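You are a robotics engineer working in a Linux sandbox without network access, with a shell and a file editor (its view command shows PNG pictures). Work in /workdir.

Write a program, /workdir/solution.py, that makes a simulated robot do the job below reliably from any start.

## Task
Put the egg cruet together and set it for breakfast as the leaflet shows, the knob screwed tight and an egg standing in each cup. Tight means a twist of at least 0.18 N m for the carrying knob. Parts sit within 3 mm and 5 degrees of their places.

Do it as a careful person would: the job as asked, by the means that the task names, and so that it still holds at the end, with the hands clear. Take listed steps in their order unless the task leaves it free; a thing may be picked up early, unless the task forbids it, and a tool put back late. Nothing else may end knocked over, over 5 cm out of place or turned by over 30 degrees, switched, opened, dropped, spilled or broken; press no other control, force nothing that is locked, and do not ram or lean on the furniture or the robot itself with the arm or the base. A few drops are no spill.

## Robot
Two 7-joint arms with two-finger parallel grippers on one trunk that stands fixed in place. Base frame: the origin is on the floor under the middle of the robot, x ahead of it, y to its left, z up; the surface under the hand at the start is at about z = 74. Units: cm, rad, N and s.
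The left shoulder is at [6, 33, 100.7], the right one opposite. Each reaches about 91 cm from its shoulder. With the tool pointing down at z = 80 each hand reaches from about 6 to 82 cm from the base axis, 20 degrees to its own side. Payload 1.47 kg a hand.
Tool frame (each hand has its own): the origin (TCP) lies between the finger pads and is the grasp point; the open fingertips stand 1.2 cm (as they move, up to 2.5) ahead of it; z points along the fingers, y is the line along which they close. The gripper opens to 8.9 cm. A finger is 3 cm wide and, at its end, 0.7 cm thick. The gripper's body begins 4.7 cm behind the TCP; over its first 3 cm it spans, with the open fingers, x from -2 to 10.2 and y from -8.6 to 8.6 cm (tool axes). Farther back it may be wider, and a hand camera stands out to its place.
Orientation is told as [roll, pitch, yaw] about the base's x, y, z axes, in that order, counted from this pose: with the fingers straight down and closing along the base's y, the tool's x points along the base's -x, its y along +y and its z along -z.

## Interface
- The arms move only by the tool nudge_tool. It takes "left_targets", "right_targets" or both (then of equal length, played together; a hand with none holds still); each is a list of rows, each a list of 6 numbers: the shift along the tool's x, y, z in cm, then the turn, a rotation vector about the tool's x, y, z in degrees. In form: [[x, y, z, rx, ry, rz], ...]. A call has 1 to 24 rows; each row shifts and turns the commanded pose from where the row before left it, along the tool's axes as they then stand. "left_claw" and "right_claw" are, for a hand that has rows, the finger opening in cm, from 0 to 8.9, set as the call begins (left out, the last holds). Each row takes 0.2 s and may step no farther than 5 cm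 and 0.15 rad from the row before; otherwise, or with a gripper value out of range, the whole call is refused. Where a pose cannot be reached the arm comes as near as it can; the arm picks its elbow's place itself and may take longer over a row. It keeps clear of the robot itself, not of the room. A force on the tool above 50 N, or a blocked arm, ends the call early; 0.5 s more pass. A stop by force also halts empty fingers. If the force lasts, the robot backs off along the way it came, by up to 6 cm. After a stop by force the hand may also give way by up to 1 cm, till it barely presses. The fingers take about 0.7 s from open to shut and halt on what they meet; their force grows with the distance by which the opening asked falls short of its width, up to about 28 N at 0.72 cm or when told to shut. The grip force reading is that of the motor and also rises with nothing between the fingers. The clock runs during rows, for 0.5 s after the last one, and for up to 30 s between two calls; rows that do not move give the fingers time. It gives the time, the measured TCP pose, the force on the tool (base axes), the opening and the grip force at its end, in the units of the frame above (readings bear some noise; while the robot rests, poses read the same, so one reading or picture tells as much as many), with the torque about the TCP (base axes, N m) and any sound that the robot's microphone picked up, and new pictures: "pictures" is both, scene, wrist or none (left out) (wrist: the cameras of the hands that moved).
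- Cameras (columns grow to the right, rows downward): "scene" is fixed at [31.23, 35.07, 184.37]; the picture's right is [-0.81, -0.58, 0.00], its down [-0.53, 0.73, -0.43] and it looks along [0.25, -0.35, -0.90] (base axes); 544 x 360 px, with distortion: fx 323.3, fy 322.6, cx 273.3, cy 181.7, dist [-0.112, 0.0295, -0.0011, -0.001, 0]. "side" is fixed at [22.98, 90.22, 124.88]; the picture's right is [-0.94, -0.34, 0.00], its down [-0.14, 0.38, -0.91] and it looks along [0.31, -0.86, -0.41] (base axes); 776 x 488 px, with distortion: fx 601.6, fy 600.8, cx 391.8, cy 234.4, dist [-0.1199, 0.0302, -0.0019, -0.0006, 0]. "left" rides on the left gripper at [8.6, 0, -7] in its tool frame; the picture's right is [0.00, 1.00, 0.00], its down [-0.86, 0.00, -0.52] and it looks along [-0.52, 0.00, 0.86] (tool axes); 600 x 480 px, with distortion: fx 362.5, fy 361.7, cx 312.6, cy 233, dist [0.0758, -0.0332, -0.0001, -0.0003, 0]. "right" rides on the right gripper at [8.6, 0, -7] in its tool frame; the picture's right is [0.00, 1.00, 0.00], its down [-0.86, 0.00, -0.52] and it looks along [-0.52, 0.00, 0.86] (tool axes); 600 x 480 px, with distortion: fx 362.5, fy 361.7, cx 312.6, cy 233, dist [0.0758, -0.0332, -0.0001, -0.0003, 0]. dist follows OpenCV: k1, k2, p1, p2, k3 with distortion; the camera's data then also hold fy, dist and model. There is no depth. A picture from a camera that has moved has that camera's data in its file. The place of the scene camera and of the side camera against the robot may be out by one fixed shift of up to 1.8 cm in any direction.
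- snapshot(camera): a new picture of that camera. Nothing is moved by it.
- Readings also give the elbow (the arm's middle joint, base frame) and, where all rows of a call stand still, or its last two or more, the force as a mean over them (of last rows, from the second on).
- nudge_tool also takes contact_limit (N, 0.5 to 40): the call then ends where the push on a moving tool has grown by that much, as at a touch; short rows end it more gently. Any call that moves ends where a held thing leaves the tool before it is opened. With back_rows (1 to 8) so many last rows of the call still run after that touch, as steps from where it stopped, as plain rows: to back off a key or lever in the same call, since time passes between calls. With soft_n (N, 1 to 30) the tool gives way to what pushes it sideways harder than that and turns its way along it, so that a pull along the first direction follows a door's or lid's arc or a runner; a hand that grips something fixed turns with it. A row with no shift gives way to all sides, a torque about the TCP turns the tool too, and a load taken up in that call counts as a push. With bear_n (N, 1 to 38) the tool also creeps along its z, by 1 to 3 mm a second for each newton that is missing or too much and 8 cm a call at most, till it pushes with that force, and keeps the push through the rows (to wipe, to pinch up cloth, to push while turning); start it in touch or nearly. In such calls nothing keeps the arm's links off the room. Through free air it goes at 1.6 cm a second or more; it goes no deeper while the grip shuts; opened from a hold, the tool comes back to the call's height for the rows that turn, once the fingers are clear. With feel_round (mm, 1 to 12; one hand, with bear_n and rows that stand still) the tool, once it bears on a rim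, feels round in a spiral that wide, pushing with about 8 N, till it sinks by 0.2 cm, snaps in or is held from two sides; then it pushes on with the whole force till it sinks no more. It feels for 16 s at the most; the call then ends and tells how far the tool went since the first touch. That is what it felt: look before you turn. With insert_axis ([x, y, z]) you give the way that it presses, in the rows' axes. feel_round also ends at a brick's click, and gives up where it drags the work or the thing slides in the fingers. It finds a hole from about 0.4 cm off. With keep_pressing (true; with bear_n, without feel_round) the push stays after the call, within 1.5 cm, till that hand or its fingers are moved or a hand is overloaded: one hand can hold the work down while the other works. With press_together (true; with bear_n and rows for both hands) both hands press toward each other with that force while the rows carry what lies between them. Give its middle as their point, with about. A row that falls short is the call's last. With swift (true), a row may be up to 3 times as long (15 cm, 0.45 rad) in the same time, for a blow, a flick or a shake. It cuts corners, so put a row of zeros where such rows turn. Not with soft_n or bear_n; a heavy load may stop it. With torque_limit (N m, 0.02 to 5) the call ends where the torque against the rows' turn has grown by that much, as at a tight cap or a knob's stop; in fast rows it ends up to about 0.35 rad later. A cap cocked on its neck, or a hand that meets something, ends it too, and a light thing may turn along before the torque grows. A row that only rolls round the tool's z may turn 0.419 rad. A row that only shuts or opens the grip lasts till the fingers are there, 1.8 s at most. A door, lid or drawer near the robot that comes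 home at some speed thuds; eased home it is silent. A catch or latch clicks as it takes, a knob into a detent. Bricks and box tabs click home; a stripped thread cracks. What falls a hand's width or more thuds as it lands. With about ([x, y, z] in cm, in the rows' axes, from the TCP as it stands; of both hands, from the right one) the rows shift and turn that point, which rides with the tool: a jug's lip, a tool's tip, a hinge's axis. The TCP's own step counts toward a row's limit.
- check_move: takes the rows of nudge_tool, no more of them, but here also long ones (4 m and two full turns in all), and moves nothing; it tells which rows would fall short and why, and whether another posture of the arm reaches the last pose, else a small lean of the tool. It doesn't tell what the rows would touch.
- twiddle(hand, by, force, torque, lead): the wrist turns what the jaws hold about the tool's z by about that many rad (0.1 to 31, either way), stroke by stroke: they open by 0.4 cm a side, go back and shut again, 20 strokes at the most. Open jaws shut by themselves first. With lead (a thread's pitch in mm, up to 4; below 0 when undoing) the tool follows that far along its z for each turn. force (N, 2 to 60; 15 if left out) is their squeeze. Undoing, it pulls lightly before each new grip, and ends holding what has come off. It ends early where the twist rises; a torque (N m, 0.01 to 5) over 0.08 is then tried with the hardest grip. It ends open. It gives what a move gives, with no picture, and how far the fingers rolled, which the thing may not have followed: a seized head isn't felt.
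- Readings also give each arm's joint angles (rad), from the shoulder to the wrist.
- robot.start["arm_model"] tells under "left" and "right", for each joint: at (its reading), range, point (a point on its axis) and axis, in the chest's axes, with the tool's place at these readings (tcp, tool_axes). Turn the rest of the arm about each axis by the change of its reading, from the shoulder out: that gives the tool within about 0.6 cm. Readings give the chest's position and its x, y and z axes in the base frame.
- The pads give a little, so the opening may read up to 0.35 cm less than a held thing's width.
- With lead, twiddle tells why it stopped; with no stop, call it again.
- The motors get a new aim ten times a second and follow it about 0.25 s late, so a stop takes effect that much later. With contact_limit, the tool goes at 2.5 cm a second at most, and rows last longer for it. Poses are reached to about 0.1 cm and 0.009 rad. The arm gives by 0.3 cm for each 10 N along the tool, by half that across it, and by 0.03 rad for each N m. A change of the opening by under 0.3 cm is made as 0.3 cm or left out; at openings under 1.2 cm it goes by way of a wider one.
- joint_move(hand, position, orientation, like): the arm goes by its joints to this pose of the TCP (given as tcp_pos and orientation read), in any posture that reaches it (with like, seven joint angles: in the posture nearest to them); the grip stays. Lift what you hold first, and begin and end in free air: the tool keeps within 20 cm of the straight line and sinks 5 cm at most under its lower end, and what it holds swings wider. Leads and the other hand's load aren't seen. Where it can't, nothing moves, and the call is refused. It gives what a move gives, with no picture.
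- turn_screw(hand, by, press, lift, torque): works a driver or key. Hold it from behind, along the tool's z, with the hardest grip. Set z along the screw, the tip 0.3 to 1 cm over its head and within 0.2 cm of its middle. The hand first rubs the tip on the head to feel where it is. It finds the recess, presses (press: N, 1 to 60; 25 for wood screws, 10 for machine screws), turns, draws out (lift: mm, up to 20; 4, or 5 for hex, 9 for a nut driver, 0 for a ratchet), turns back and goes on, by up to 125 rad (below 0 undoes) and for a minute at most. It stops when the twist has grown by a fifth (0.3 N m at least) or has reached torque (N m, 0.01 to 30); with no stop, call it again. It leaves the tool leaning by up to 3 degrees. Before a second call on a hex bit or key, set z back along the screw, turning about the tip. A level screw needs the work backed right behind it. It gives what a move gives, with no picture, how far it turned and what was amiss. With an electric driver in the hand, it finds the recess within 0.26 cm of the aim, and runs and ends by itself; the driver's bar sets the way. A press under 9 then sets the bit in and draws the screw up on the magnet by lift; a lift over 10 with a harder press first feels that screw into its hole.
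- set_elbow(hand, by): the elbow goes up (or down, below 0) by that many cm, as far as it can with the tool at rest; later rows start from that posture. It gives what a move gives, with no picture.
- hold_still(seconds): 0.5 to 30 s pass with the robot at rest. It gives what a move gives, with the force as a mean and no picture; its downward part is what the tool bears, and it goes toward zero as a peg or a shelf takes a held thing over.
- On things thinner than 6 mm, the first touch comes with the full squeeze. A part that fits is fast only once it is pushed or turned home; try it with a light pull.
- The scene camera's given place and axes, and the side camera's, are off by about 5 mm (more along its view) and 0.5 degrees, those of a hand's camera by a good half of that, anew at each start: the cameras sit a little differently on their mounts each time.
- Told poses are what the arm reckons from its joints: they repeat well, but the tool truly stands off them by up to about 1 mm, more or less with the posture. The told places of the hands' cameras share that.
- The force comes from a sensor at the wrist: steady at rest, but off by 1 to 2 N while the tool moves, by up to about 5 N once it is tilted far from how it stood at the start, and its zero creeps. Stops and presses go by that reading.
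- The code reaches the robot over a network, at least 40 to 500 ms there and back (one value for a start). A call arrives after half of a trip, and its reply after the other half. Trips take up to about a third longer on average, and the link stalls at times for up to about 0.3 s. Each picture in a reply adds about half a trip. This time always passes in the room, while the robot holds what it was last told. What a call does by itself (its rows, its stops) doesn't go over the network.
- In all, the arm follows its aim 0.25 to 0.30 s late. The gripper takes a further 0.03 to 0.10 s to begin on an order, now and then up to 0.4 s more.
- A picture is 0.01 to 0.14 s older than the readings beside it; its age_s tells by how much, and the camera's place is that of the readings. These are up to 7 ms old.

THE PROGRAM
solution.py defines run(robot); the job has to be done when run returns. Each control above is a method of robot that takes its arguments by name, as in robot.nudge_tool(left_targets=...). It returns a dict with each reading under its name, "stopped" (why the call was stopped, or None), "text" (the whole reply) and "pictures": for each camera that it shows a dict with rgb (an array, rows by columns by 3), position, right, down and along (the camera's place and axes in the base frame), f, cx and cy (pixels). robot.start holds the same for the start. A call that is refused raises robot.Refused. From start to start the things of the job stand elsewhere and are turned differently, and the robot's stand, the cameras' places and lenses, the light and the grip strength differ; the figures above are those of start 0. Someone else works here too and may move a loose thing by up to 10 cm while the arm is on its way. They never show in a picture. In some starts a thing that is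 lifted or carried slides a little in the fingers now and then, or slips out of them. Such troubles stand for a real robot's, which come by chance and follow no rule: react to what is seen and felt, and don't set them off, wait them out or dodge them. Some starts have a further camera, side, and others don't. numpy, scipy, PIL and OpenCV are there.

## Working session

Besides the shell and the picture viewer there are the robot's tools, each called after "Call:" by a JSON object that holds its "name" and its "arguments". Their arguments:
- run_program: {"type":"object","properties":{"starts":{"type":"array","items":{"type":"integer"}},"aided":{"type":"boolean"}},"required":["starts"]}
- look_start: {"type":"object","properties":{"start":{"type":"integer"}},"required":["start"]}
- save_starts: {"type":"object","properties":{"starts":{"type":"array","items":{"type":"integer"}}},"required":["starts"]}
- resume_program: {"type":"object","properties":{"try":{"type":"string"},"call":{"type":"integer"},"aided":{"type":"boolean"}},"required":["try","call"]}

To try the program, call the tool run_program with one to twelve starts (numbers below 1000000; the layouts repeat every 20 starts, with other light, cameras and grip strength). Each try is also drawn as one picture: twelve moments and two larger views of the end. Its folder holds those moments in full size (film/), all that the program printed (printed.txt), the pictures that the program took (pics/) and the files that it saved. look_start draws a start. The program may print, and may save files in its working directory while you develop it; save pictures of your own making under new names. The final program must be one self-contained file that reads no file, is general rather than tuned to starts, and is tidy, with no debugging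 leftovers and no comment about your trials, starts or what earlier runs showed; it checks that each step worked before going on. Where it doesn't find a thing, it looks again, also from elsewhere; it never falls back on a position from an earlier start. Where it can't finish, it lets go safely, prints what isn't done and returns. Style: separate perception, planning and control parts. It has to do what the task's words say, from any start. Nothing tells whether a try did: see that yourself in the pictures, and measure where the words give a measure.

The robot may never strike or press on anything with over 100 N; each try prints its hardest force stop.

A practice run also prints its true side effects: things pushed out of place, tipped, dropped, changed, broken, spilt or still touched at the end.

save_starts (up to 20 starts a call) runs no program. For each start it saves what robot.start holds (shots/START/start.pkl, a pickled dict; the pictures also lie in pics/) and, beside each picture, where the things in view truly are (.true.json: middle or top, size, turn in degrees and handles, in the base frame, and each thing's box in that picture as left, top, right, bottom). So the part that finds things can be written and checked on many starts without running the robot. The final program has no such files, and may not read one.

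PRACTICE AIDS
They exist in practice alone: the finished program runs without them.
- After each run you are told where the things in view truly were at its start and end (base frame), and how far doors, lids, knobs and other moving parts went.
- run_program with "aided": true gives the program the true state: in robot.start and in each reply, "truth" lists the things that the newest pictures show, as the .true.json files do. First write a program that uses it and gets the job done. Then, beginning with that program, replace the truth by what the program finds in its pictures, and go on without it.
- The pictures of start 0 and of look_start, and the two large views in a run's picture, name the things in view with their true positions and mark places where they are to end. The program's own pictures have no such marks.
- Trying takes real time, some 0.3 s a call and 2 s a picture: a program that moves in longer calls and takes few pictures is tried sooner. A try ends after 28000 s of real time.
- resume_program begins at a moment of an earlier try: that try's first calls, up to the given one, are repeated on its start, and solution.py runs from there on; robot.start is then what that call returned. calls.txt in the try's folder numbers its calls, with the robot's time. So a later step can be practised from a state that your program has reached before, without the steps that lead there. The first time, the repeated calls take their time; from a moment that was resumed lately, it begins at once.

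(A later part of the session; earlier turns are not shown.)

```bash
cd /workdir; cat src/00_head.py src/10_geometry.py src/20_shapes.py src/22_models.py src/24_hand.py src/26_leaflet.py
```

```text
"""Assemble the egg cruet as its leaflet shows and set it for breakfast.

The file has five sections: geometry, the models of the things, perception, planning and
control; the job at the end ties them together. Lengths are in cm, poses are 4 x 4 matrices.
"""
from dataclasses import dataclass, field
from functools import cached_property

import cv2
import numpy as np
from scipy.spatial.transform import Rotation

# ======================================================================================
# Geometry
# ======================================================================================

X, Y, Z = np.eye(3)


def unit(vectors):
    vectors = np.asarray(vectors, float)
    return vectors / np.maximum(np.linalg.norm(vectors, axis=-1, keepdims=True), 1e-9)


def frame(rotation=np.eye(3), origin=(0, 0, 0)):
    """Poses from rotations and origins, which broadcast against each other."""
    rotation, origin = np.asarray(rotation, float), np.asarray(origin, float)
    pose = np.zeros(np.broadcast_shapes(rotation.shape[:-2], origin.shape[:-1]) + (4, 4))
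    pose[..., :3, :3], pose[..., :3, 3], pose[..., 3, 3] = rotation, origin, 1
    return pose


def shift(x=0.0, y=0.0, z=0.0):
    return frame(origin=np.stack(np.broadcast_arrays(x, y, z), -1))


def turn(axis, degrees):
    return frame(Rotation.from_rotvec(np.multiply.outer(np.radians(degrees), axis)).as_matrix())


def inverse(pose):
    rotation = np.swapaxes(pose[..., :3, :3], -1, -2)
    return frame(rotation, -(rotation @ pose[..., :3, 3:])[..., 0])


def place(pose, points):
    """Points given in the pose's frame, expressed in the frame around it."""
    points = np.asarray(points, float)
    if points.ndim == 1:
        return pose[..., :3, :3] @ points + pose[..., :3, 3]
    return points @ np.swapaxes(pose[..., :3, :3], -1, -2) + pose[..., None, :3, 3]


def products(first, second):
    """Every pose of the first set followed by every pose of the second."""
    return (np.reshape(first, (-1, 1, 4, 4)) @ np.reshape(second, (1, -1, 4, 4))).reshape(-1, 4, 4)


def moved(pose, step, pivot):
    """The pose after a shift step[:3] and a turn step[3:] about the pivot."""
    change = Rotation.from_rotvec(step[3:]).as_matrix()
    return frame(change, pivot + step[:3] - change @ pivot) @ pose


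def rotation_between(first, second):
    """The rotation vector that takes the first pose's axes to the second's."""
    change = second[..., :3, :3] @ np.swapaxes(first[..., :3, :3], -1, -2)
    return Rotation.from_matrix(change).as_rotvec()


def angle(first, second):
    return np.degrees(np.arccos(np.clip((unit(first) * unit(second)).sum(-1), -1, 1)))


def swing(source, target):
    """The smallest turn that takes one direction to another."""
    return turn(unit(np.cross(source, target) + 1e-9 * Y), angle(source, target))


def span(reach, step):
    """Values from -reach to reach that include zero."""
    count = int(round(reach / step))
    return step * np.arange(-count, count + 1)


def lattice(xs, ys, zs=(0.0,)):
    return np.stack(np.meshgrid(xs, ys, zs, indexing="ij"), -1).reshape(-1, 3)


@dataclass
class Solids:
    """A set of boxes with rounded upright edges; a cylinder is a box that is all rounding."""
    poses: np.ndarray
    halves: np.ndarray
    roundings: np.ndarray

    def __add__(self, other):
        return Solids(np.concatenate([self.poses, other.poses]), np.concatenate([self.halves, other.halves]),
                      np.concatenate([self.roundings, other.roundings]))

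    def __getitem__(self, chosen):
        return Solids(self.poses[chosen], self.halves[chosen], self.roundings[chosen])

    def at(self, pose):
        return Solids(pose @ self.poses, self.halves, self.roundings)

    def grown(self, margin):
        return Solids(self.poses, self.halves + margin, np.maximum(self.roundings + margin, 0))

    def to_local(self, points):
        return (points - self.poses[:, None, :3, 3]) @ self.poses[:, :3, :3]

    def local_distances(self, local):
        beyond, rounding = np.abs(local) - self.halves[:, None], self.roundings[:, None]
        x, y, z = beyond[..., 0] + rounding, beyond[..., 1] + rounding, beyond[..., 2]
        side = np.sqrt(np.maximum(x, 0) ** 2 + np.maximum(y, 0) ** 2) + np.minimum(np.maximum(x, y), 0) - rounding
        return np.sqrt(np.maximum(side, 0) ** 2 + np.maximum(z, 0) ** 2) + np.minimum(np.maximum(side, z), 0)

    def distances(self, points):
        """The signed distance of each solid (rows) to each point (columns)."""
        return self.local_distances(self.to_local(np.reshape(points, (-1, 3))))

    def clearance(self, centres, radii, limit=3.0):
        """For each row of spheres, its least distance to any solid, up to the limit."""
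        middles = centres.mean(1)
        extents = (np.linalg.norm(centres - middles[:, None], axis=2) + radii).max(1)
        least = np.full(len(centres), limit)
        for index, near in enumerate(self.distances(middles) < extents + limit):
            if near.any():
                gaps = self[[index]].distances(centres[near]).reshape(near.sum(), -1) - radii
                least[near] = np.minimum(least[near], gaps.min(1))
        return least

    def block(self, points, eye):
        """Which of the points are hidden from the eye."""
        start = self.to_local(points)
        way = self.to_local(eye[None]) - start + 1e-9
        first, second = (-self.halves[:, None] - start) / way, (self.halves[:, None] - start) / way
        enter = np.maximum(np.minimum(first, second).max(2), 0.25 / np.linalg.norm(eye - points, axis=1))
        leave = np.minimum(np.maximum(first, second).min(2), 1)
        inside = self.local_distances(start + way * ((enter + leave) / 2)[..., None]) < 0
        return ((enter < leave) & inside).any(0)


NOTHING = Solids(np.zeros((0, 4, 4)), np.zeros((0, 3)), np.zeros(0))


def box(xs, ys, zs, rounding=0.0):
    limits = np.array([xs, ys, zs], float)
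    return Solids(frame(origin=[limits.mean(1)]), np.abs(np.diff(limits)).T / 2, np.array([rounding]))


def cylinder(radius, zs, x=0.0, y=0.0):
    return box((x - radius, x + radius), (y - radius, y + radius), zs, radius)


def rounded_outline(half_x, half_y, rounding, step):
    """Points and outward normals round a rectangle with rounded corners."""
    inner = np.array([half_x - rounding, half_y - rounding, 0])
    arc_points = int(round(rounding * np.pi / 2 / step))
    points, normals = [], []
    for quarter in range(4):
        bearings = (quarter + (np.arange(arc_points) + 0.5) / max(arc_points, 1)) * np.pi / 2
        arc = np.stack([np.cos(bearings), np.sin(bearings), 0 * bearings], -1)
        side = np.round(turn(Z, 90 * quarter)[:3, 0])
        along = np.cross(Z, side)
        count = int(round(2 * abs(inner @ along) / step))
        fractions = (2 * np.arange(count) + 1) / max(count, 1) - 1
        points += [inner * (side + np.outer(fractions, along)) + rounding * side,
                   inner * (side + along) + rounding * arc]
        normals += [np.tile(side, (count, 1)), arc]
    return np.concatenate(points), np.concatenate(normals)


# ======================================================================================
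# Models: what the things look like and the room they take
# ======================================================================================
# A shape tells, for eyes given in its own frame, the edges that a camera sees there:
# points, tangents and which of them show.


class Lathe:
    """A turned shape: a profile of (radius, height) points and the rings that show on it."""

    def __init__(self, profile, rings=(), step=0.3):
        self.profile = np.array(profile, float)
        samples, normals = [], []
        for start, end in zip(self.profile, self.profile[1:]):
            count = max(1, int(round(np.linalg.norm(end - start) / step)))
            samples += [start + (end - start) * (k + 0.5) / count for k in range(count)]
            normals += [unit([end[1] - start[1], start[0] - end[0]])] * count
        self.samples, self.normals = np.array(samples), np.array(normals)
        circles = [rounded_outline(radius, radius, radius, step) for radius, _ in rings]
        self.ring_points = np.concatenate([np.zeros((0, 3))] + [c[0] + r[1] * Z for c, r in zip(circles, rings)])
        self.ring_tangents = np.cross(Z, np.concatenate([np.zeros((0, 3))] + [c[1] for c in circles]))

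    def radius(self, heights):
        return np.interp(heights, self.profile[:, 1], self.profile[:, 0], left=0, right=0)

    def edges(self, eyes):
        (radius, height), (outward, upward) = np.tile(self.samples.T, 2), np.tile(self.normals.T, 2)
        cosine = (radius - upward * (eyes[:, 2:] - height) / np.maximum(outward, 1e-3)) \
            / np.maximum(np.hypot(eyes[:, :1], eyes[:, 1:2]), 1e-3)
        bearing = np.arctan2(eyes[:, 1:2], eyes[:, :1]) \
            + np.repeat([1, -1], len(self.samples)) * np.arccos(np.clip(cosine, -1, 1))
        radial = np.stack([np.cos(bearing), np.sin(bearing), 0 * bearing], -1)
        points = radial * radius[:, None] + np.outer(height, Z)
        tangents = unit(np.cross(radial * outward[:, None] + np.outer(upward, Z), eyes[:, None] - points))
        repeat = (len(eyes), 1, 1)
        points = np.concatenate([points, np.tile(self.ring_points, repeat)], 1)
        tangents = np.concatenate([tangents, np.tile(self.ring_tangents, repeat)], 1)
        exists = np.concatenate([np.abs(cosine) < 1, np.ones((len(eyes), len(self.ring_points)), bool)], 1)
        return points, tangents, exists & ~self.hides(points, eyes)

    def hides(self, points, eyes):
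        steps = np.array([0.1, 0.25, 0.5, 0.8, 1.2, 1.7, 2.3, 3.0, 3.8, 4.7])
        probes = points + steps[:, None, None, None] * unit(eyes[:, None] - points)
        return (np.hypot(probes[..., 0], probes[..., 1]) < self.radius(probes[..., 2]) - 0.02).any(0)


class Ovoid:
    """A smooth egg shape on the z axis; taper narrows its top, flatness squashes it along x."""

    def __init__(self, radius, bottom, top, taper=0.0, flatness=1.0, count=48):
        latitude = np.linspace(-np.pi / 2, np.pi / 2, 91)
        self.centre = Z * (bottom + top) / 2
        self.radii = radius * np.cos(latitude) * (1 - taper * np.sin(latitude))
        self.heights = (top - bottom) / 2 * np.sin(latitude)
        self.slopes = np.arctan2(-np.gradient(self.radii), np.gradient(self.heights))
        self.scale = np.array([flatness, 1, 1])
        self.bearings = np.linspace(0, 2 * np.pi, count, endpoint=False)[:, None]

    def edges(self, eyes):
        eyes = ((eyes - self.centre) / self.scale)[:, None]
        ahead = unit(eyes)
        across = unit(np.cross(ahead, Z) + 1e-6 * X)
        sideways = np.cos(self.bearings) * across + np.sin(self.bearings) * np.cross(ahead, across)
        normals = sideways
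        for _ in range(3):
            slopes = np.arcsin(np.clip(normals[..., 2:], -1, 1))
            points = unit(normals * [1, 1, 0]) * np.interp(slopes, self.slopes, self.radii) \
                + Z * np.interp(slopes, self.slopes, self.heights)
            lean = (sideways * points).sum(-1) / (ahead * (eyes - points)).sum(-1)
            normals = unit(sideways + lean[..., None] * ahead)
        tangents = unit(np.cross(normals, eyes - points) * self.scale)
        return points * self.scale + self.centre, tangents, np.ones(points.shape[:2], bool)


class Slab:
    """A flat piece between two heights. Outlines are (x, y, half_x, half_y, rounding)."""

    def __init__(self, bottom, top, outlines=(), holes=(), step=0.3):
        pieces = []
        for outline, is_hole in [(o, False) for o in outlines] + [(h, True) for h in holes]:
            points, normals = rounded_outline(*outline[2:], step)
            for height, face in ((top, Z), (bottom, -Z)):
                faces = np.tile(face, (len(points), 1))
                pieces.append((points + [*outline[:2], height], np.cross(Z, normals),
                               faces, faces if is_hole else normals))
        self.points, self.tangents, self.faces, self.walls = map(np.concatenate, zip(*pieces))

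    def edges(self, eyes):
        sight = eyes[:, None] - self.points
        shows = ((sight * self.faces).sum(-1) > 0) | ((sight * self.walls).sum(-1) > 0)
        repeat = (len(eyes), 1, 1)
        return np.tile(self.points, repeat), np.tile(self.tangents, repeat), shows


PAINTS = ("tan", "brown", "yellow", "blue", "white", "dark", "plain")


def band(paint, radius, height, slope=0.0):
    """Spots of paint round a turned shape, as rows of point, normal and paint number."""
    radial = turn(Z, np.arange(0, 360, 30))[:, :3, 0]
    return np.column_stack([radius * radial + height * Z, unit(radial + slope * Z), np.full(12, PAINTS.index(paint))])


def patch(paint, points, normal):
    return np.column_stack([points, np.tile(normal, (len(points), 1)), np.full(len(points), PAINTS.index(paint))])


def disc(paint, radius, height, normal):
    return patch(paint, band(paint, radius, height)[::2, :3], normal)


@dataclass(eq=False)
class Model:
    """A kind of thing. Its z runs from foot to top; rests are the tilts at which it is likely to lie.

    A turned thing looks the same all round its z, a reversible one is the same upside down,
    and one that stands can be left on its foot on a flat top.
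    """
    name: str
    shapes: list
    spots: list
    solids: Solids
    height: float = 0.0
    rests: tuple = (0,)
    turned: bool = False
    reversible: bool = False
    stands: bool = True

    def edges(self, eyes):
        return [np.concatenate(parts, 1) for parts in zip(*(shape.edges(eyes) for shape in self.shapes))]

    def paint(self, eyes):
        """The spots of paint, their paint numbers and, for each eye, which of them face it."""
        spots = np.concatenate(self.spots)
        facing = (unit(eyes[:, None] - spots[:, :3]) * spots[:, 3:6]).sum(-1) > 0.35
        return spots[:, :3], spots[:, 6].astype(int), facing

    @cached_property
    def hull(self):
        """Points all over the surface."""
        return self.edges(100 * unit(lattice((-1, 0.1, 1), (-1, 0.1, 1), (-0.8, 0.1, 0.8))))[0].reshape(-1, 3)

    def centre(self, pose):
        return place(pose, self.height / 2 * Z)

    def lowest(self, pose):
        return place(pose, self.hull)[..., 2].min(-1)

    @cached_property
    def twins(self):
        """The changes of pose that leave it as it is."""
        spins = turn(Z, np.arange(0, 360, 15 if self.turned else 180))
        return products([np.eye(4), shift(z=self.height) @ turn(Y, 180)][:1 + self.reversible], spins)

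    def aligned(self, pose, like):
        """The pose that means the same as the given one and is most like the other."""
        pose = max(pose @ self.twins, key=lambda twin: (twin[:3, :3] * like[:3, :3]).sum())
        return frame((swing(like[:3, 2], pose[:3, 2]) @ like)[:3, :3], pose[:3, 3]) if self.turned else pose

    def levelled(self, pose):
        """The same pose, for a turned thing with its y level."""
        heading = np.degrees(np.arctan2(pose[1, 2], pose[0, 2]))
        return shift(*pose[:3, 3]) @ turn(Z, heading) @ turn(Y, angle(pose[:3, 2], Z)) if self.turned else pose

    def deviation(self, pose, wanted):
        """How far it is from the wanted pose, in cm and in degrees."""
        pose = self.aligned(pose, wanted)
        return (np.linalg.norm(self.centre(pose) - self.centre(wanted)),
                np.degrees(np.linalg.norm(rotation_between(pose, wanted))))

    def resting(self, tilts, step=15):
        """Poses on the plane z = 0 with the middle over the origin, at every heading that makes a difference."""
        poses = np.concatenate([
            turn(Z, np.arange(0, 1 if self.turned and tilt % 180 == 0 else 360, step))
            @ turn(Y, tilt) @ shift(z=-self.height / 2) for tilt in tilts])
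        return shift(z=-self.lowest(poses)) @ poses


POT = Model("pot",
            [Lathe([(1.45, 0), (1.45, 4.52), (1.38, 4.55), (1.38, 5.25), (1.14, 5.6)],
                   rings=[(1.45, 0), (1.45, 4.53), (1.14, 5.6)])],
            [band("plain", 1.45, height) for height in (0.9, 2.2, 3.5)] + [disc("plain", 0.7, 5.6, Z)],
            cylinder(1.45, (0, 5.6)), 5.6, (0, 90), True)
COLUMN = Model("column",
               [Lathe([(1.2, 0), (1.2, 0.5), (1.08, 1.0), (1.08, 3.9), (1.2, 4.4), (1.2, 4.9)],
                      rings=[(1.2, 0), (1.2, 4.9), (0.8, 0), (0.8, 4.9)], step=0.25)],
               [band("tan", 1.1, height) for height in (0.6, 1.8, 3.1, 4.3)]
               + [disc("tan", 1.0, 0, -Z), disc("tan", 1.0, 4.9, Z)],
               cylinder(1.2, (0, 4.9)), 4.9, (0, 90), True, True)
KNOB = Model("knob",
             [Lathe([(1.1, 0), (1.1, 0.4), (0.7, 0.7), (0.56, 3.2), (1.4, 3.7), (1.4, 5.1), (0.9, 5.8)],
                    rings=[(1.1, 0), (1.1, 0.4), (1.4, 3.7), (0.9, 5.8)], step=0.25)],
             [band("plain", 0.6, 2.0), band("plain", 1.4, 4.5), disc("plain", 0.5, 5.8, Z), disc("plain", 0.7, 0, -Z)],
             cylinder(1.1, (0, 0.7)) + cylinder(0.7, (0.7, 3.2)) + cylinder(1.42, (3.2, 5.8)), 5.8, (0, 85, 180), True)
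CUP = Model("cup",
            [Lathe([(1.71, 0), (1.71, 0.76), (1.15, 1.22), (1.2, 1.57), (1.87, 2.3), (2.18, 2.9), (2.36, 3.6),
                    (2.45, 4.4)],
                   rings=[(1.71, 0), (1.71, 0.68), (1.8, 2.2), (2.1, 2.74), (2.31, 3.38), (2.45, 4.4)])],
            [band("blue", 1.71, 0.4), band("blue", 2.0, 2.5, -0.5), band("blue", 2.4, 3.9, -0.1),
             disc("white", 1.4, 4.3, Z), disc("white", 1.0, 0, -Z)],
            cylinder(1.71, (0, 2.1)) + cylinder(2.2, (2.1, 2.9)) + cylinder(2.45, (2.9, 4.4)), 4.4, (0, 79, 180), True)
EGG = Model("egg", [Ovoid(2.145, 0, 5.7, taper=0.1, count=60)],
            [band("tan", *ring) for ring in ((1.0, 0.3, -3), (1.9, 1.3, -0.5), (2.15, 2.6, 0), (1.8, 4.1, 0.5),
                                             (1.0, 5.3, 2))],
            cylinder(1.55, (0, 5.7)) + cylinder(1.95, (0.7, 4.7)) + cylinder(2.15, (1.4, 3.8)), 5.7, (0, 88), True,
            stands=False)

SPOON_HOLES = (-3.2, 3.2, -5.8, 5.8)
BAR = Model("spoon bar",
            [Slab(0, 1, [(0, 0, 1.3, 7.1, 1.3)], [(0, 0, 0.57, 0.57, 0)] + [(0, y, 0.53, 0.53, 0.53) for y in SPOON_HOLES])],
            [patch("tan", lattice((-0.6, 0.6), (-4.5, -2, -1.2, 1.2, 2, 4.5), (z,)), normal)
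             for z, normal in ((1, Z), (0, -Z))]
            + [patch("tan", lattice((1.3 * side,), span(5, 2), (0.5,)), side * X) for side in (-1, 1)],
            box((-1.3, 1.3), (-7.1, 7.1), (0, 1), 1.3), 1.0, (0, 35, 90), reversible=True)
SPOON = Model("spoon",
              [Lathe([(0.2, 0), (0.34, 0.2), (0.34, 7.25), (0.24, 8.65)], rings=[(0.2, 0)]),
               Ovoid(1.03, 8.65, 11.7, flatness=0.34, count=36)],
              [band("yellow", 0.1, height) for height in (3.5, 5.5, 7.5)]
              + [band("yellow", 0.2, 9.7), band("yellow", 0.2, 10.7), disc("yellow", 0.1, 11, Z)],
              cylinder(0.34, (0, 8.65)) + box((-0.35, 0.35), (-1.03, 1.03), (8.65, 11.7), 0.35), 11.7, (88,), stands=False)

CUP_SEATS = [(4.7, -3.6), (4.7, 3.6), (-4.7, -3.6), (-4.7, 3.6)]
POT_SEATS = {"salt pot": 9.0, "pepper pot": -9.0}
BASE_THICKNESS, POST_HEIGHT, STUD_HEIGHT = 1.7, 5.85, 6.9
BASE_SLAB = box((-7.8, 7.8), (-11.5, 11.5), (-BASE_THICKNESS, 0), 4.0)
POST = box((-0.5, 0.5), (-0.5, 0.5), (0, POST_HEIGHT)) + cylinder(0.3, (POST_HEIGHT, STUD_HEIGHT))
BASE = Model("base",
             [Slab(-0.6, 0, holes=[(x, y, 1.75, 1.75, 1.75) for x, y in CUP_SEATS]
                   + [(0, y, 1.5, 1.5, 1.5) for y in POT_SEATS.values()], step=0.35),
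              Slab(-0.6, 0, holes=[(0, y, 0.485, 0.485, 0.485) for y in SPOON_HOLES], step=0.2)],
             [patch("white", lattice((-2.5, 2.5), (-7.5, -1.5, 1.5, 7.5)), Z)], BASE_SLAB + POST)

TABLE = Model("table", [Slab(-0.1, 0, [(0, 0, 40, 60, 0)], step=2.0)],
              [patch("white", lattice((-36, -25, 0), (-56, 56)), Z)], box((-40, 40), (-60, 60), (-10, 0)))
WALLS = box((-140, 60), (-80, -60), (-70, 200)) + box((40, 60), (-80, 160), (-70, 200))
TRAY_HEIGHT = 0.9
TRAY = Model("tray", [Slab(0, TRAY_HEIGHT, [(0, 0, 12.6, 13.6, 1.5)], step=1.0)],
             [patch("dark", lattice((-11.8, 11.8), span(12, 4), (TRAY_HEIGHT,)), Z),
              patch("dark", lattice(span(8, 4), (-12.8, 12.8), (TRAY_HEIGHT,)), Z)],
             box((-12.6, 12.6), (-13.6, 13.6), (0, TRAY_HEIGHT), 1.5))
RINGS = [(x, y) for x in (-0.3, -8.5) for y in (9.2, 1.0)]
RACK = box((7.2, 9.8), (-4.3, 12.3), (0, 3.7))
RACK_HOLES = [(8.5, y) for y in (10.75, 6.25, 1.75, -2.75)]
TRAY_FITTINGS = sum((cylinder(2.0, (0, 1.8), x, y) for x, y in RINGS), RACK)
LEAFLET_LEAN = turn(Y, -60)
LEAFLET = Model("leaflet", [Slab(-0.1, 0, [(14.85, 0, 14.85, 21, 0)], step=1.0)],
                [patch("white", lattice((0.5, 29), span(20, 4)), Z)], box((0, 29.7), (-21, 21), (-8, 0)))
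TEA_BOX = Model("tea box", [Slab(0, 4.2, [(0, 0, 6.2, 9.5, 0)], step=1.0), Slab(5.3, 5.4, holes=[(0, 0, 4.7, 8.0, 0)], step=1.0)],
                [patch("brown", lattice((-5.4, 0), (-8.7, -4, 4, 8.7), (4.2,)), Z),
                 patch("brown", lattice((-6.2,), (-8.7, -5, 5, 8.7), (1,)), -X),
                 patch("plain", lattice((-7.2,), span(9, 3)), Z)],
                box((-6.2, 6.2), (-9.5, 9.5), (0, 5.4)))


CAMERA = frame(np.column_stack([Y, unit([-0.8551, 0, -0.5185]), unit([-0.5185, 0, 0.8551])]), (8.6, 0, -7))
FULL_OPENING = 8.9
WRIST_BEHIND, WRIST_ASIDE, ARM_LENGTH = 24.65, 7.6, 64.9


def fingertip(width):
    """How far the fingertips stand ahead of the tool's origin; they swing on links."""
    return np.sqrt(5.5 ** 2 - (np.asarray(width) / 2 - 0.9) ** 2) - 3.0


# Spheres (x, y, z, radius) round the hand. A finger's are counted from the middle of its pad's tip.
FINGER_SPHERES = np.array([(x, 0.35, z, 0.37) for x in span(1.2, 0.6) for z in (-0.36, -0.85)]
                          + [(x, 0.65, z, 0.67) for x in span(0.9, 0.9) for z in (-1.6, -2.5, -3.4, -4.3)]
                          + [(0, y, z, 1.5) for y, z in ((0.8, -5.3), (1.9, -6.1), (3.0, -6.9), (4.0, -7.7))])
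PALM_SPHERES = np.array([(0, y, -7.1, 2.6) for y in span(3.1, 1.55)]
                        + [(0, -2, -10, 3.7), (0, 2, -10, 3.7), (0, -0.8, -13.5, 4.4), (0, 0.8, -13.5, 4.4),
                           (0, 0, -17, 5), (0, 0, -21, 5), (0, -5.4, -16.7, 1.8), (-4.4, 0, -9.4, 2.2),
                           (-4.4, 0, -11.2, 2.2), (9.3, 0, -8.5, 2.6), (7, 0, -10.3, 1.3), (5, 0, -11.6, 1.3)])
HAND_RADII = np.concatenate([FINGER_SPHERES[:, 3], FINGER_SPHERES[:, 3], PALM_SPHERES[:, 3]])
# Spheres (link, x, outward, z, radius) round the arm, from its shoulder, with all joints at zero.
ARM_SPHERES = np.array([(1, 0, 0, 12, 5), (2, 0, 0, 20, 5), (2, 4, 0, 28, 5.5), (3, 5.25, 6.3, 29.3, 4.7),
                        (3, 1, 6.3, 37, 4.7), (3, -2.5, 1, 42, 4.7), (4, -2.5, 0, 49, 4.5), (4, -2.5, 6, 56, 3.8),
                        (4, -2.5, 6, 63.55, 4.2), (5, -2.5, 0, 63.55, 4.5), (5, -10.1, 0, 62, 4.8)])


def hand_centres(widths):
    """The centres of the hand's spheres in the tool's frame, for one opening or many."""
    widths = np.asarray(widths, float)
    finger = FINGER_SPHERES[:, :3] + (np.multiply.outer(widths / 2, Y) + np.multiply.outer(fingertip(widths), Z))[..., None, :]
    palm = np.broadcast_to(PALM_SPHERES[:, :3], widths.shape + (len(PALM_SPHERES), 3))
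    return np.concatenate([finger, finger * [1, -1, 1], palm], -2)


def finger_solids(width):
    """The fingers as they stand in their own camera's sight."""
    tip, pad = fingertip(width), width / 2
    finger = box((-1.7, 1.7), (pad - 0.1, pad + 1.45), (tip - 5, tip + 0.15)) \
        + box((-1.6, 1.6), (pad - 0.4, pad + 5.5), (tip - 9, tip - 3.8))
    return finger + finger.at(turn(Z, 180))


@dataclass(eq=False)
class Place:
    """A pose for a part, which goes down the last depth into a seat or a hole. The leaflet's places have names."""
    model: Model
    pose: np.ndarray
    depth: float = 0.0
    name: str = ""

    @property
    def rise(self):
        """How high above it a part is free to be carried."""
        return max(self.depth + 2.5, 5.0)

    def at(self, pose):
        return Place(self.model, pose @ self.pose, self.depth, self.name)


SEAT_DEPTH, POT_DEPTH, SPOON_DEPTH, EGG_HEIGHT = 0.6, 0.6, 1.2, 2.9
BAR_TOP = COLUMN.height + BAR.height
LEAFLET_STEPS = (
    [Place(COLUMN, shift(), STUD_HEIGHT, "column"),
     Place(BAR, shift(z=COLUMN.height), STUD_HEIGHT - COLUMN.height, "spoon bar"),
     Place(KNOB, shift(z=BAR_TOP), STUD_HEIGHT - BAR_TOP, "knob")]
    + [Place(CUP, shift(x, y, -SEAT_DEPTH), SEAT_DEPTH, f"cup {k + 1}") for k, (x, y) in enumerate(CUP_SEATS)]
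    + [Place(EGG, shift(x, y, EGG_HEIGHT - SEAT_DEPTH), CUP.height - EGG_HEIGHT, f"egg {k + 1}")
       for k, (x, y) in enumerate(CUP_SEATS)]
    + [Place(POT, shift(0, y, -POT_DEPTH), POT_DEPTH, name) for name, y in POT_SEATS.items()]
    + [Place(SPOON, shift(0, y, -SPOON_DEPTH), BAR_TOP + SPOON_DEPTH, f"spoon {k + 1}") for k, y in enumerate(SPOON_HOLES)])
TRAY_HOLDERS = ([Place(EGG, shift(x, y, TRAY_HEIGHT + 0.2), 0.7) for x, y in RINGS]
                + [Place(SPOON, shift(x, y, TRAY_HEIGHT), 2.8) for x, y in RACK_HOLES])
```

```bash
cd /workdir; cat src/30_view.py src/32_fit.py src/34_scene.py src/36_held.py
```

```text
# ======================================================================================
# Perception
# ======================================================================================

DIRECTIONS = 8


def ramp(values, low, high):
    return np.clip((values - low) / (high - low), 0, 1)


class View:
    """An undistorted picture, the pose of its camera and what is known to block its sight."""

    def __init__(self, picture, mount=np.eye(4), offset=np.zeros(3)):
        axes = np.column_stack([picture["right"], picture["down"], picture["along"]])
        self.told = frame(Rotation.from_matrix(axes).as_matrix(), picture["position"] + offset)
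        self.pose = self.told @ mount
        self.focal = np.array([picture["f"], picture.get("fy", picture["f"])])
        self.centre = np.array([picture["cx"], picture["cy"]])
        lens = np.array([[self.focal[0], 0, self.centre[0]], [0, self.focal[1], self.centre[1]], [0, 0, 1]])
        raw = np.asarray(picture["rgb"], np.float32)
        self.size = np.array(raw.shape[1::-1])
        maps = cv2.initUndistortRectifyMap(lens, np.array(picture.get("dist", np.zeros(5))), None, lens,
                                           tuple(self.size), cv2.CV_32FC1)
        self.image = cv2.GaussianBlur(cv2.remap(raw, *maps, cv2.INTER_CUBIC, borderMode=cv2.BORDER_REPLICATE),
                                      (0, 0), 0.8)
        self.valid = np.all([(m > 3) & (m < limit - 4) for m, limit in zip(maps, self.size)], 0)
        self.valid[[0, -1]] = self.valid[:, [0, -1]] = False
        self.hand = self.load = NOTHING

    @property
    def eye(self):
        return self.pose[:3, 3]

    def project(self, points):
        """Pixels and depths of world points."""
        local = (points - self.eye) @ self.pose[:3, :3]
        depth = np.maximum(local[..., 2], 1e-3)
        return local[..., :2] / depth[..., None] * self.focal + self.centre, depth

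    def pixel_size(self, point):
        return np.linalg.norm(point - self.eye) / self.focal[0]

    def lookup(self, image, pixels):
        columns, rows = np.moveaxis(np.clip(np.rint(pixels), 0, self.size - 1).astype(int), -1, 0)
        return image[rows, columns]

    def sees(self, points, blockers=NOTHING):
        pixels, depth = self.project(points)
        return (depth > 1) & self.lookup(self.valid, pixels) & ~(self.hand + self.load + blockers).block(points, self.eye)

    @cached_property
    def grain(self):
        """Per pixel, the direction across the edge as a doubled-angle phasor as long as the contrast."""
        dx, dy = (cv2.Sobel(self.image, cv2.CV_32F, *order, scale=1 / 8) for order in ((1, 0), (0, 1)))
        real, imaginary = (cv2.blur(cv2.transform(part, np.full((1, 3), 1 / 3, np.float32)), (3, 3))
                           for part in (dx * dx - dy * dy, 2 * dx * dy))
        return ((real + 1j * imaginary) / np.maximum(np.hypot(real, imaginary), 1e-6) ** 0.5).astype(np.complex64)

    @cached_property
    def cues(self):
        """Maps, from 0 to 255, of edges in each direction and of each paint."""
        contrast, bearing = np.abs(self.grain) ** 2, np.angle(self.grain)
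        strength = contrast / (contrast + 10)
        edges = [strength * ramp(np.cos(bearing - np.float32(2 * np.pi * k / DIRECTIONS)), 0.45, 0.9)
                 for k in range(DIRECTIONS)]
        edges = [cv2.blur(cv2.dilate(edge, np.ones((3, 3))), (3, 3)) for edge in edges]
        return (255 * np.array(edges + self.paints()) * self.valid).astype(np.uint8)

    @cached_property
    def white(self):
        """The colour that pale grey things have in this picture."""
        sample = self.image[::6, ::6].reshape(-1, 3) + 1
        neutral = sample[sample.max(1) < 1.5 * sample.min(1)]
        return np.median(neutral[neutral.sum(1) >= np.percentile(neutral.sum(1), 70)], axis=0)

    def paints(self):
        red, green, blue = np.moveaxis((self.image + 4) / (self.white + 4), 2, 0)
        warmth, redness, light = np.log(red / blue), np.log(red / green), (red + green + blue) / 3
        plain = 1 - ramp(np.abs(warmth), 0.3, 0.5)
        maps = {"tan": ramp(warmth, 0.35, 0.6) * ramp(redness, 0.12, 0.22),
                "brown": ramp(warmth, 0.3, 0.55) * ramp(redness, 0.25, 0.4),
                "yellow": ramp(np.log(green / blue), 0.4, 0.7) * (1 - ramp(redness, 0.25, 0.35)),
                "blue": ramp(-warmth, 0.3, 0.6),
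                "white": plain * ramp(light, 0.25, 0.5),
                "dark": plain * (1 - ramp(light, 0.5, 0.7)),
                "plain": plain}
        return [maps[name] for name in PAINTS]

    def hints(self, points, paints):
        """Whether there are edges among the points, in several directions, and one of the paints."""
        columns, rows = np.rint(self.project(points)[0]).clip(0, self.size - 1).astype(int).T
        cues = self.cues[:, rows, columns] > 128
        return cues[:DIRECTIONS].any(1).sum() > 3 and cues[DIRECTIONS + paints].any()

    def find_edges(self, pixels, normals, reach):
        """For each pixel, the offset along its normal to the likeliest edge, and how surely it is one."""
        offsets = np.arange(-reach - 1, reach + 1.01, 0.5)
        line = pixels[:, None] + offsets[:, None] * normals[:, None]
        aside = normals[:, None, ::-1] * [1.5, -1.5]
        profile = sum(cv2.remap(self.image, (line + k * aside).astype(np.float32), None, cv2.INTER_LINEAR,
                                borderMode=cv2.BORDER_REPLICATE) for k in (-1, 0, 1)) / 3
        contrast = np.linalg.norm(profile[:, 2:] - profile[:, :-2], axis=2) / np.sqrt(3)
        before, middle, after = contrast[:, :-2], contrast[:, 1:-1], contrast[:, 2:]
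        offsets = offsets[2:-2]
        merit = np.sqrt(middle) * np.exp(-0.7 * (offsets / reach) ** 2) * (middle >= before) * (middle > after)
        rows, best = np.arange(len(pixels)), merit.argmax(1)
        before, middle, after = before[rows, best], middle[rows, best], after[rows, best]
        between = np.clip(0.25 * (before - after) / np.minimum(before - 2 * middle + after, -1e-6), -0.5, 0.5)
        found = offsets[best] + between
        grain = self.lookup(self.grain, pixels + found[:, None] * normals)
        agreement = np.cos(np.angle(grain) - 2 * np.arctan2(normals[:, 1], normals[:, 0]))
        return found, middle ** 2 / (middle ** 2 + 6) * ramp(agreement, 0.3, 0.85) * (merit.max(1) > 0)


@dataclass
class Trace:
    """A model's visible edge points in one view, set against the edges of the picture."""
    points: np.ndarray
    normals: np.ndarray
    gradients: np.ndarray
    offsets: np.ndarray
    lengths: np.ndarray
    sureness: np.ndarray
    in_sight: float

    def jacobian(self, pivot):
        """How the offsets answer to a shift and to a turn about the pivot."""
        return np.hstack([self.gradients, np.cross(self.points - pivot, self.gradients)])


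def trace(model, pose, view, blockers, reach, drift=(0, 0)):
    points, tangents, shows = (part[0] for part in model.edges(place(inverse(pose), view.eye)[None]))
    points, tangents = place(pose, points[shows]), tangents[shows] @ pose[:3, :3].T
    clear = view.sees(points, blockers)
    if clear.sum() < 8:
        return None
    points, tangents = points[clear], tangents[clear]
    pixels, depth = view.project(points)
    along = view.project(points + 0.01 * tangents)[0] - pixels
    normals = unit(along[:, ::-1] * [1, -1])
    gradients = np.column_stack([normals * view.focal, -((pixels - view.centre) * normals).sum(1)])
    offsets, sureness = view.find_edges(pixels + drift, normals, reach)
    lengths = np.minimum(np.linalg.norm(along, axis=1) * depth / (0.01 * view.focal[0]), 1)
    return Trace(points, normals, gradients / depth[:, None] @ view.pose[:3, :3].T,
                 offsets, lengths, sureness, clear.mean())


def robust_step(jacobian, offsets, weights, prior, excess, reach):
    """Least squares that gives up on stray edges; prior is an information matrix, excess the way from its mean."""
    step = np.zeros(jacobian.shape[1])
    for scale in np.geomspace(reach, max(0.3 * reach, 0.9), 5):
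        trust = 0.5 * weights / (1 + ((offsets - jacobian @ step) / scale) ** 2) ** 2
        step = np.linalg.solve(jacobian.T @ (jacobian * trust[:, None]) + prior,
                               jacobian.T @ (trust * offsets) - prior @ excess)
    return step


@dataclass
class Fit:
    """A pose with the share of its outline that lies on edges and of its paint that is right.

    Sight counts the views that had it in sight, each by the share of the outline it could see.
    """
    pose: np.ndarray
    outline: float = 0.0
    paint: float = 0.0
    sight: float = 0.0

    @property
    def quality(self):
        return self.outline * (0.3 + 0.7 * self.paint) * min(1.0, 0.5 + self.sight)


FREE = (1.0, 1.0, 1.0, 0.3, 0.3, 0.3)
LEVEL = (1.0, 1.0, 0.05, 0.002, 0.002, 0.1)
SQUARE = (1.0, 1.0, 0.01, 0.002, 0.002, 0.1)


def fit(model, pose, views, blockers=NOTHING, spread=FREE, axes=np.eye(3), reaches=(6, 4, 3, 2)):
    """Pull a pose onto the edges in the views; spread says how far it may go, along and about the axes.

    Each view but the last may be a pixel or so off, so the result agrees best with the last one.
    """
    slack = np.repeat([1.2] * (len(views) - 1) + [0.3], 2)
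    prior = np.diag(np.concatenate([np.zeros(6), slack ** -2]))
    basis = np.kron(np.eye(2), axes)
    prior[:6, :6] = basis @ np.diag(np.array(spread) ** -2.0) @ basis.T
    excess = np.zeros(len(prior))
    for reach in reaches:
        pivot = model.centre(pose)
        traces = {k: t for k, view in enumerate(views)
                  if (t := trace(model, pose, view, blockers, reach, excess[6 + 2 * k:8 + 2 * k]))}
        if not traces:
            return Fit(pose)
        jacobian = np.vstack([np.hstack([t.jacobian(pivot), np.kron(np.eye(len(views))[k], t.normals)])
                              for k, t in traces.items()])
        offsets, lengths, sureness = (np.concatenate([getattr(t, name) for t in traces.values()])
                                      for name in ("offsets", "lengths", "sureness"))
        step = robust_step(jacobian, offsets, lengths * sureness, prior, excess, reach)
        excess += step
        pose = moved(pose, step[:6], pivot)
    on_edge = sureness * np.exp(-0.5 * ((offsets - jacobian @ step) / 1.1) ** 2)
    return Fit(pose, np.average(on_edge, weights=lengths), paint_agreement(model, pose, views, blockers),
               sum(t.in_sight for t in traces.values()))


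def paint_agreement(model, pose, views, blockers):
    values = []
    for view in views:
        spots, paints, facing = model.paint(place(inverse(pose), view.eye)[None])
        spots = place(pose, spots)
        shows = facing[0] & view.sees(spots, blockers)
        columns, rows = np.rint(view.project(spots[shows])[0]).clip(0, view.size - 1).astype(int).T
        values += list(view.cues[DIRECTIONS + paints[shows], rows, columns] / 255)
    return np.mean(values) if values else 0.5


def lightness(pose, views, blockers):
    """How light a pot's body is against the pale things round it."""
    values = []
    for view in views:
        spots, _, facing = POT.paint(place(inverse(pose), view.eye)[None])
        spots = place(pose, spots[facing[0] & (spots[:, 2] < 4)])
        pixels = view.project(spots[view.sees(spots, blockers)])[0]
        values += list((view.lookup(view.image, pixels) / view.white).mean(1))
    return np.median(values) if values else np.nan


def spread_picks(weights, count):
    """For each row of weights, so many indices spread evenly over its weight."""
    sums = np.cumsum(weights + 1e-9, axis=1)
    marks = (np.arange(count) + 0.5) / count * sums[:, -1:]
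    return (sums[:, None] < marks[..., None]).sum(2)


def match(model, poses, shifts, view, edge_count=48, paint_count=12):
    """How much the view looks like the model at each pose (rows) moved by each shift (columns)."""
    eyes = place(inverse(poses), view.eye - shifts.mean(0))
    points, tangents, shows = model.edges(eyes)
    lengths = np.linalg.norm(np.cross(tangents, unit(eyes[:, None] - points)), axis=2)
    picks = spread_picks(shows * lengths, edge_count)[..., None]
    points, tangents = np.take_along_axis(points, picks, 1), np.take_along_axis(tangents, picks, 1)
    central = shift(*shifts.mean(0)) @ poses
    along = view.project(place(central, points + 0.01 * tangents))[0] - view.project(place(central, points))[0]
    directions = np.rint(np.arctan2(-along[..., 0], along[..., 1]) * DIRECTIONS / np.pi).astype(int) % DIRECTIONS
    spots, paints, facing = model.paint(eyes)
    picks = spread_picks(facing, paint_count)
    channels = np.concatenate([directions, DIRECTIONS + paints[picks]], 1).astype(np.int32)
    lens = view.pose[:3, :3] @ np.array([[view.focal[0], 0, 0], [0, view.focal[1], 0], [*(view.centre + 0.5), 1]])
    rays = ((place(poses, np.concatenate([points, spots[picks]], 1)) - view.eye) @ lens).astype(np.float32)
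    steps = (shifts @ lens).astype(np.float32)
    depth = np.maximum(rays[..., 2:] + steps[:, 2], 1)
    columns, rows = (((rays[..., k:k + 1] + steps[:, k]) / depth).clip(0, int(view.size[k]) - 1).astype(np.int32)
                     for k in (0, 1))
    values = view.cues.ravel().take((channels[..., None] * int(view.size[1]) + rows) * int(view.size[0]) + columns)
    return values[:, :edge_count].mean(1) / 255 * (0.3 + 0.7 * values[:, edge_count:].mean(1) / 255)


def best_matches(model, poses, shifts, views, count, apart=1.0):
    """The best scores over all views with their poses; each differs from the better ones in place or direction."""
    centres = model.centre(poses).mean(0) + shifts
    total, weight = np.zeros((len(poses), len(shifts))), np.full(len(shifts), 0.15)
    for view in views:
        sees = view.sees(centres) if model.height else np.ones(len(shifts), bool)
        if sees.any():
            total[:, sees] += match(model, poses, shifts[sees], view)
            weight += sees
    scores, found = total / weight, []
    for _ in range(count):
        row, column = np.unravel_index(scores.argmax(), scores.shape)
        if scores[row, column] <= 0:
            break
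        found.append((scores[row, column], shift(*shifts[column]) @ poses[row]))
        alike = angle(poses[:, :3, 2], poses[row, :3, 2]) < 40
        scores[np.ix_(alike, np.linalg.norm(shifts - shifts[column], axis=1) <= apart)] = 0
    return found


def calibrate(views, base):
    """The correction to a hand camera's told mount, and the base's pose, from views of the base."""
    spread = np.concatenate([[1, 1, 0.15, 0.002, 0.002, 0.1], [0.4] * 3, [0.007] * 3, [0.8] * 2 * len(views)])
    excess, mount = np.zeros(len(spread)), np.eye(4)
    sights = [fit(BASE, pose, [view], POST.at(pose), LEVEL[:2] + (0.5,) + LEVEL[3:]) for view in views
              for _, pose in best_matches(BASE, base[None], lattice(span(1.6, 0.1), span(1.6, 0.1)), [view], 1)]
    targets = []
    for view, sight in zip(views, sights):
        found = trace(BASE, sight.pose, view, POST.at(sight.pose), 2) if sight.quality > 0.35 else None
        if found:
            pixels = view.project(found.points)[0] + found.offsets[:, None] * found.normals
            targets.append((view, place(inverse(sight.pose), found.points), pixels, found))
    for reach in (30, 8, 3, 2) if targets else ():
        rows, offsets = [], []
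        for k, (view, local, pixels, found) in enumerate(targets):
            view.pose = view.told @ mount
            camera = -found.jacobian(view.eye) @ np.kron(np.eye(2), view.pose[:3, :3])
            rows.append(np.hstack([found.jacobian(base[:3, 3]), camera, np.kron(np.eye(len(views))[k], found.normals)]))
            miss = pixels - view.project(place(base, local))[0] - excess[12 + 2 * k:14 + 2 * k]
            offsets.append((miss * found.normals).sum(1))
        weights = np.concatenate([found.sureness * found.lengths for *_, found in targets])
        step = robust_step(np.vstack(rows), np.concatenate(offsets), weights, np.diag(spread ** -2), excess, reach)
        excess += step
        base, mount = moved(base, step[:6], base[:3, 3]), mount @ moved(np.eye(4), step[6:12], np.zeros(3))
    return mount, base, len(targets)


@dataclass(eq=False)
class Part:
    """A loose thing, with the views that show it where it is now and how well it fits them."""
    model: Model
    pose: np.ndarray
    views: list = field(default_factory=list)
    quality: float = 0.0

    @property
    def centre(self):
        return self.model.centre(self.pose)


STOCK = {BAR: 1, SPOON: 4, EGG: 4, CUP: 4, COLUMN: 1, POT: 2, KNOB: 1}
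SURE, LIKELY, DOUBTFUL = 0.5, 0.38, 0.25


class Scene:
    """What is known of the table and of everything on it."""

    def __init__(self, views):
        guesses = shift(61, 4, 74 + BASE_THICKNESS) @ turn(Z, span(8, 4))
        fits = [fit(BASE, pose, [view], spread=LEVEL) for view in views for _, pose in
                best_matches(BASE, guesses, lattice(span(16, 0.3), span(20, 0.3)), [view], 1)]
        best = max(fits, key=lambda f: f.quality)
        self.set_base(best.pose if best.quality > SURE else guesses[len(guesses) // 2])
        self.base_seen = best.quality > SURE
        self.trays, self.holders, self.parts = [], [], []
        self.furniture = NOTHING

    def set_base(self, pose):
        """The base stands near the table's middle."""
        self.base = pose
        self.table = shift(*pose[:3, 3]) @ shift(x=2, z=-BASE_THICKNESS)
        self.places = [step.at(pose) for step in LEAFLET_STEPS]

    @property
    def level(self):
        return self.table[2, 3]

    @property
    def wall(self):
        """The y of the wall at the table's right edge."""
        return place(self.table, -60 * Y)[1]

    def flats(self):
        """The tops that things rest on."""
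        return sum((TRAY.solids.at(tray) for tray in self.trays), TABLE.solids.at(self.table) + BASE_SLAB.at(self.base))

    def obstacles(self, *without):
        return sum((part.model.solids.at(part.pose) for part in self.parts if part not in without),
                   self.furniture + WALLS.at(self.table) + POST.at(self.base))

    def ground(self, points):
        """The height of the flat top under each point."""
        flats = self.flats()
        over = flats.distances(points * [1, 1, 0] + (self.level + 0.4) * Z) < 0
        return np.where(over, flats.poses[:, 2, 3:] + flats.halves[:, 2:], self.level).max(0)

    def seat_of(self, model, pose):
        """The leaflet's place or the holder that a part at this pose is in, or nearly, if there is one."""
        for seat in self.places + self.holders:
            way = model.centre(pose) - model.centre(seat.pose)
            if seat.model is model and np.hypot(*way[:2]) < 1.2 and -1 < way[2] < seat.depth + 1:
                return seat
        return None

    def vacant(self, holder, newcomer):
        middle = holder.model.centre(holder.pose)
        return all(np.hypot(*(part.centre - middle)[:2]) > 4.3 for part in self.parts if part is not newcomer)

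    # ---- the things that stay where they are ----

    def find_fixture(self, model, poses, shifts, views, spread=LEVEL):
        fits = [fit(model, pose, views, spread=spread) for _, pose in best_matches(model, poses, shifts, views, 3)]
        return max(fits, key=lambda f: f.quality, default=Fit(poses[0]))

    def find_table(self, views):
        found = self.find_fixture(TABLE, self.table[None], lattice((0,), span(5, 0.2)), views,
                                  (0.1, 1, 0.02, 1e-3, 1e-3, 1e-3))
        dbg('table', self.table[:3, 3], found.pose[:3, 3], found.outline, found.paint)  #DBG
        if found.outline > SURE:
            self.table = found.pose

    def find_fixtures(self, views):
        """The trays beside the base, and the leaflet and the tea box behind it."""
        x, y = self.base[:2, 3]
        for side in (1, -1):
            tray = self.find_fixture(TRAY, shift(x + 2, y + 28 * side, self.level) @ turn(Z, span(10, 2)),
                                     lattice(span(7, 0.4), span(7, 0.4)), views)
            if tray.quality > DOUBTFUL:
                self.trays.append(tray.pose)
                if side < 0:
                    self.furniture += TRAY_FITTINGS.at(tray.pose)
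                    self.holders = [holder.at(tray.pose) for holder in TRAY_HOLDERS]
        leaflet = self.find_fixture(LEAFLET, shift(x + 19, y, self.level + 0.1) @ turn(Z, span(10, 1.5)) @ LEAFLET_LEAN,
                                    lattice(span(6, 0.3), span(10, 0.4)), views)
        tea_box = self.find_fixture(TEA_BOX, shift(x + 28, y + 41, self.level) @ turn(Z, span(35, 5)),
                                    lattice(span(5, 0.4), span(10, 0.4)), views)
        dbg('teabox', (inverse(self.base) @ tea_box.pose)[:2, 3], np.degrees(np.arcsin(tea_box.pose[1, 0])), tea_box.outline, tea_box.paint)  #DBG
        self.furniture += LEAFLET.solids.at(leaflet.pose) + TEA_BOX.solids.at(tea_box.pose).grown(0.5)

    # ---- the parts ----

    def nearest_views(self, views, point, count=3):
        """The views that have the point best in sight, the best one last."""
        seeing = [view for view in views if view.sees(point + lattice(span(2, 2), span(2, 2))).any()]
        return sorted(seeing, key=lambda view: view.pixel_size(point) * (2 - view.sees(point[None])[0]))[:count][::-1]

    def settle(self, model, pose, views, blockers, reaches=(8, 6, 4, 3, 2)):
        """Fit a part; a thing with a flat foot that is nearly upright on a top or in its seat stands squarely there."""
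        found = fit(model, pose, views, blockers, reaches=reaches)
        if model.reversible and found.pose[2, 2] < 0:
            found.pose = found.pose @ model.twins[-1]
        centre, seat = model.centre(found.pose), self.seat_of(model, found.pose)
        floors = [self.ground(centre[None])[0]] + ([seat.pose[2, 3]] if seat else [])
        upright = swing(found.pose[:3, 2], Z)[:3, :3] @ found.pose[:3, :3]
        squares = [fit(model, frame(upright, (*centre[:2], floor)), views, blockers, SQUARE, reaches=(6, 4, 3, 2))
                   for floor in floors if model.stands and angle(found.pose[:3, 2], Z) < 7
                   and abs(centre[2] - model.height / 2 - floor) < 0.7]
        square = max(squares, key=lambda f: f.quality, default=Fit(pose))
        return square if squares and square.quality > found.quality - 0.07 else found

    def plausible(self, model, pose):
        """Whether a part at this pose is low enough to be supported and is not inside anything."""
        centre, surface = model.centre(pose), place(pose, model.hull[::23])
        if self.seat_of(model, pose):
            return all(np.linalg.norm(part.centre - centre) > 1.5 for part in self.parts if part.model is model)
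        inside = self.obstacles().distances(centre + 0.6 * (surface - centre)).min(0) < -0.1
        return -0.7 < (surface[:, 2] - self.ground(surface)).min() < 8 and inside.mean() < 0.3

    def locate(self, part, views):
        """Fit a part anew near where it was; tells whether the views show it there."""
        model, blockers = part.model, self.obstacles(part)
        guesses = [part.pose] + [part.pose @ shift(z=model.height) @ turn(Y, 180)] * (model in (EGG, POT))
        swivels = shift(*part.centre) @ turn(Z, span(20, 10)) @ shift(*-part.centre) @ part.pose
        guesses += [pose for _, pose in best_matches(model, swivels, lattice(span(2, 0.2), span(2, 0.2), span(0.5, 0.5)),
                                                     views, 2, apart=0.5)]
        found = max((self.settle(model, guess, views, blockers) for guess in guesses), key=lambda f: f.quality)
        dbg('locate', model.name, show(model, found.pose), 'q %.2f %.2f %.1f' % (found.outline, found.paint, found.sight), err(model, found.pose))  #DBG
        if found.quality > LIKELY:
            part.pose, part.views, part.quality = model.levelled(found.pose), views, found.quality
        return found.quality > LIKELY

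    def search(self, model, views, tilts):
        """Sightings of a model on the flat tops, in holders and in the leaflet's places."""
        poses = model.resting(tilts, 7.5 if model in (BAR, SPOON) else 15)
        paints = np.unique(np.concatenate(model.spots)[:, 6]).astype(int)
        tile, blockers, candidates = lattice(span(3.6, 0.4), span(3.6, 0.4)), self.obstacles(), []
        for corner in lattice(span(38, 7.6), span(53, 7.6)):
            shifts = (self.table[:3, 3] + corner + tile) * [1, 1, 0]
            shifts[:, 2] = self.ground(shifts)
            shifts = shifts[blockers.distances(shifts + 2.2 * Z).min(0) > -0.3]
            near = self.nearest_views(views, shifts.mean(0) + 2 * Z) if len(shifts) else []
            if any(view.hints(shifts + 1.5 * Z, paints) for view in near):
                candidates += best_matches(model, poses, shifts, near, 3)
        candidates.sort(key=lambda c: -c[0])
        guesses = [pose for score, pose in candidates if score > 0.45 * candidates[0][0]]
        on_base = [BASE_SLAB.at(self.base).distances(model.centre(pose))[0, 0] < 3.2 for pose in guesses]
        guesses = [pose for pose, on in zip(guesses, on_base) if on][:4] \
            + [pose for pose, on in zip(guesses, on_base) if not on][:36]
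        for seat in self.holders + self.places:
            if seat.model is model:
                near = self.nearest_views(views, model.centre(seat.pose))
                guesses += [pose for score, pose in best_matches(model, seat.pose[None], tile / 4.5, near, 1) if score > 0.15]
        sightings = []
        for pose in guesses:
            near = self.nearest_views(views, model.centre(pose), 4)
            found = self.settle(model, pose, near, blockers) if near else Fit(pose)
            if found.quality > DOUBTFUL and self.plausible(model, found.pose):
                sightings.append(Part(model, model.levelled(found.pose), near, found.quality))
        return sightings

    def missing(self, model):
        return STOCK[model] - sum(part.model is model for part in self.parts)

    def adopt(self, sightings, least):
        for part in sorted(sightings, key=lambda part: -part.quality):
            if self.missing(part.model) and part.quality > least and self.plausible(part.model, part.pose):
                self.parts.append(part)
                dbg('found', part.model.name, show(part.model, part.pose), 'q %.2f' % part.quality, err(part.model, part.pose))  #DBG

    def find_parts(self, views):
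        """Take up the missing parts that show clearly; gives the doubtful sightings of the rest, the best first."""
        sightings = []
        for tilts in (None, (30, 60, 120, 150)):
            for model in filter(self.missing, STOCK):
                sightings += self.search(model, views, tilts or model.rests)
                self.adopt(sightings, SURE)
        return sorted((part for part in sightings if self.missing(part.model)), key=lambda part: -part.quality)


def in_hand(part, held, view, tool, spread):
    """The pose in the hand that fits the view best, from a guess that may be off by the spread (base axes)."""
    found = fit(part.model, tool @ held, [view], spread=spread[0], axes=spread[1], reaches=(14, 8, 5, 3, 2))
    found.pose = part.model.aligned(inverse(tool) @ found.pose, held)
    return found
```

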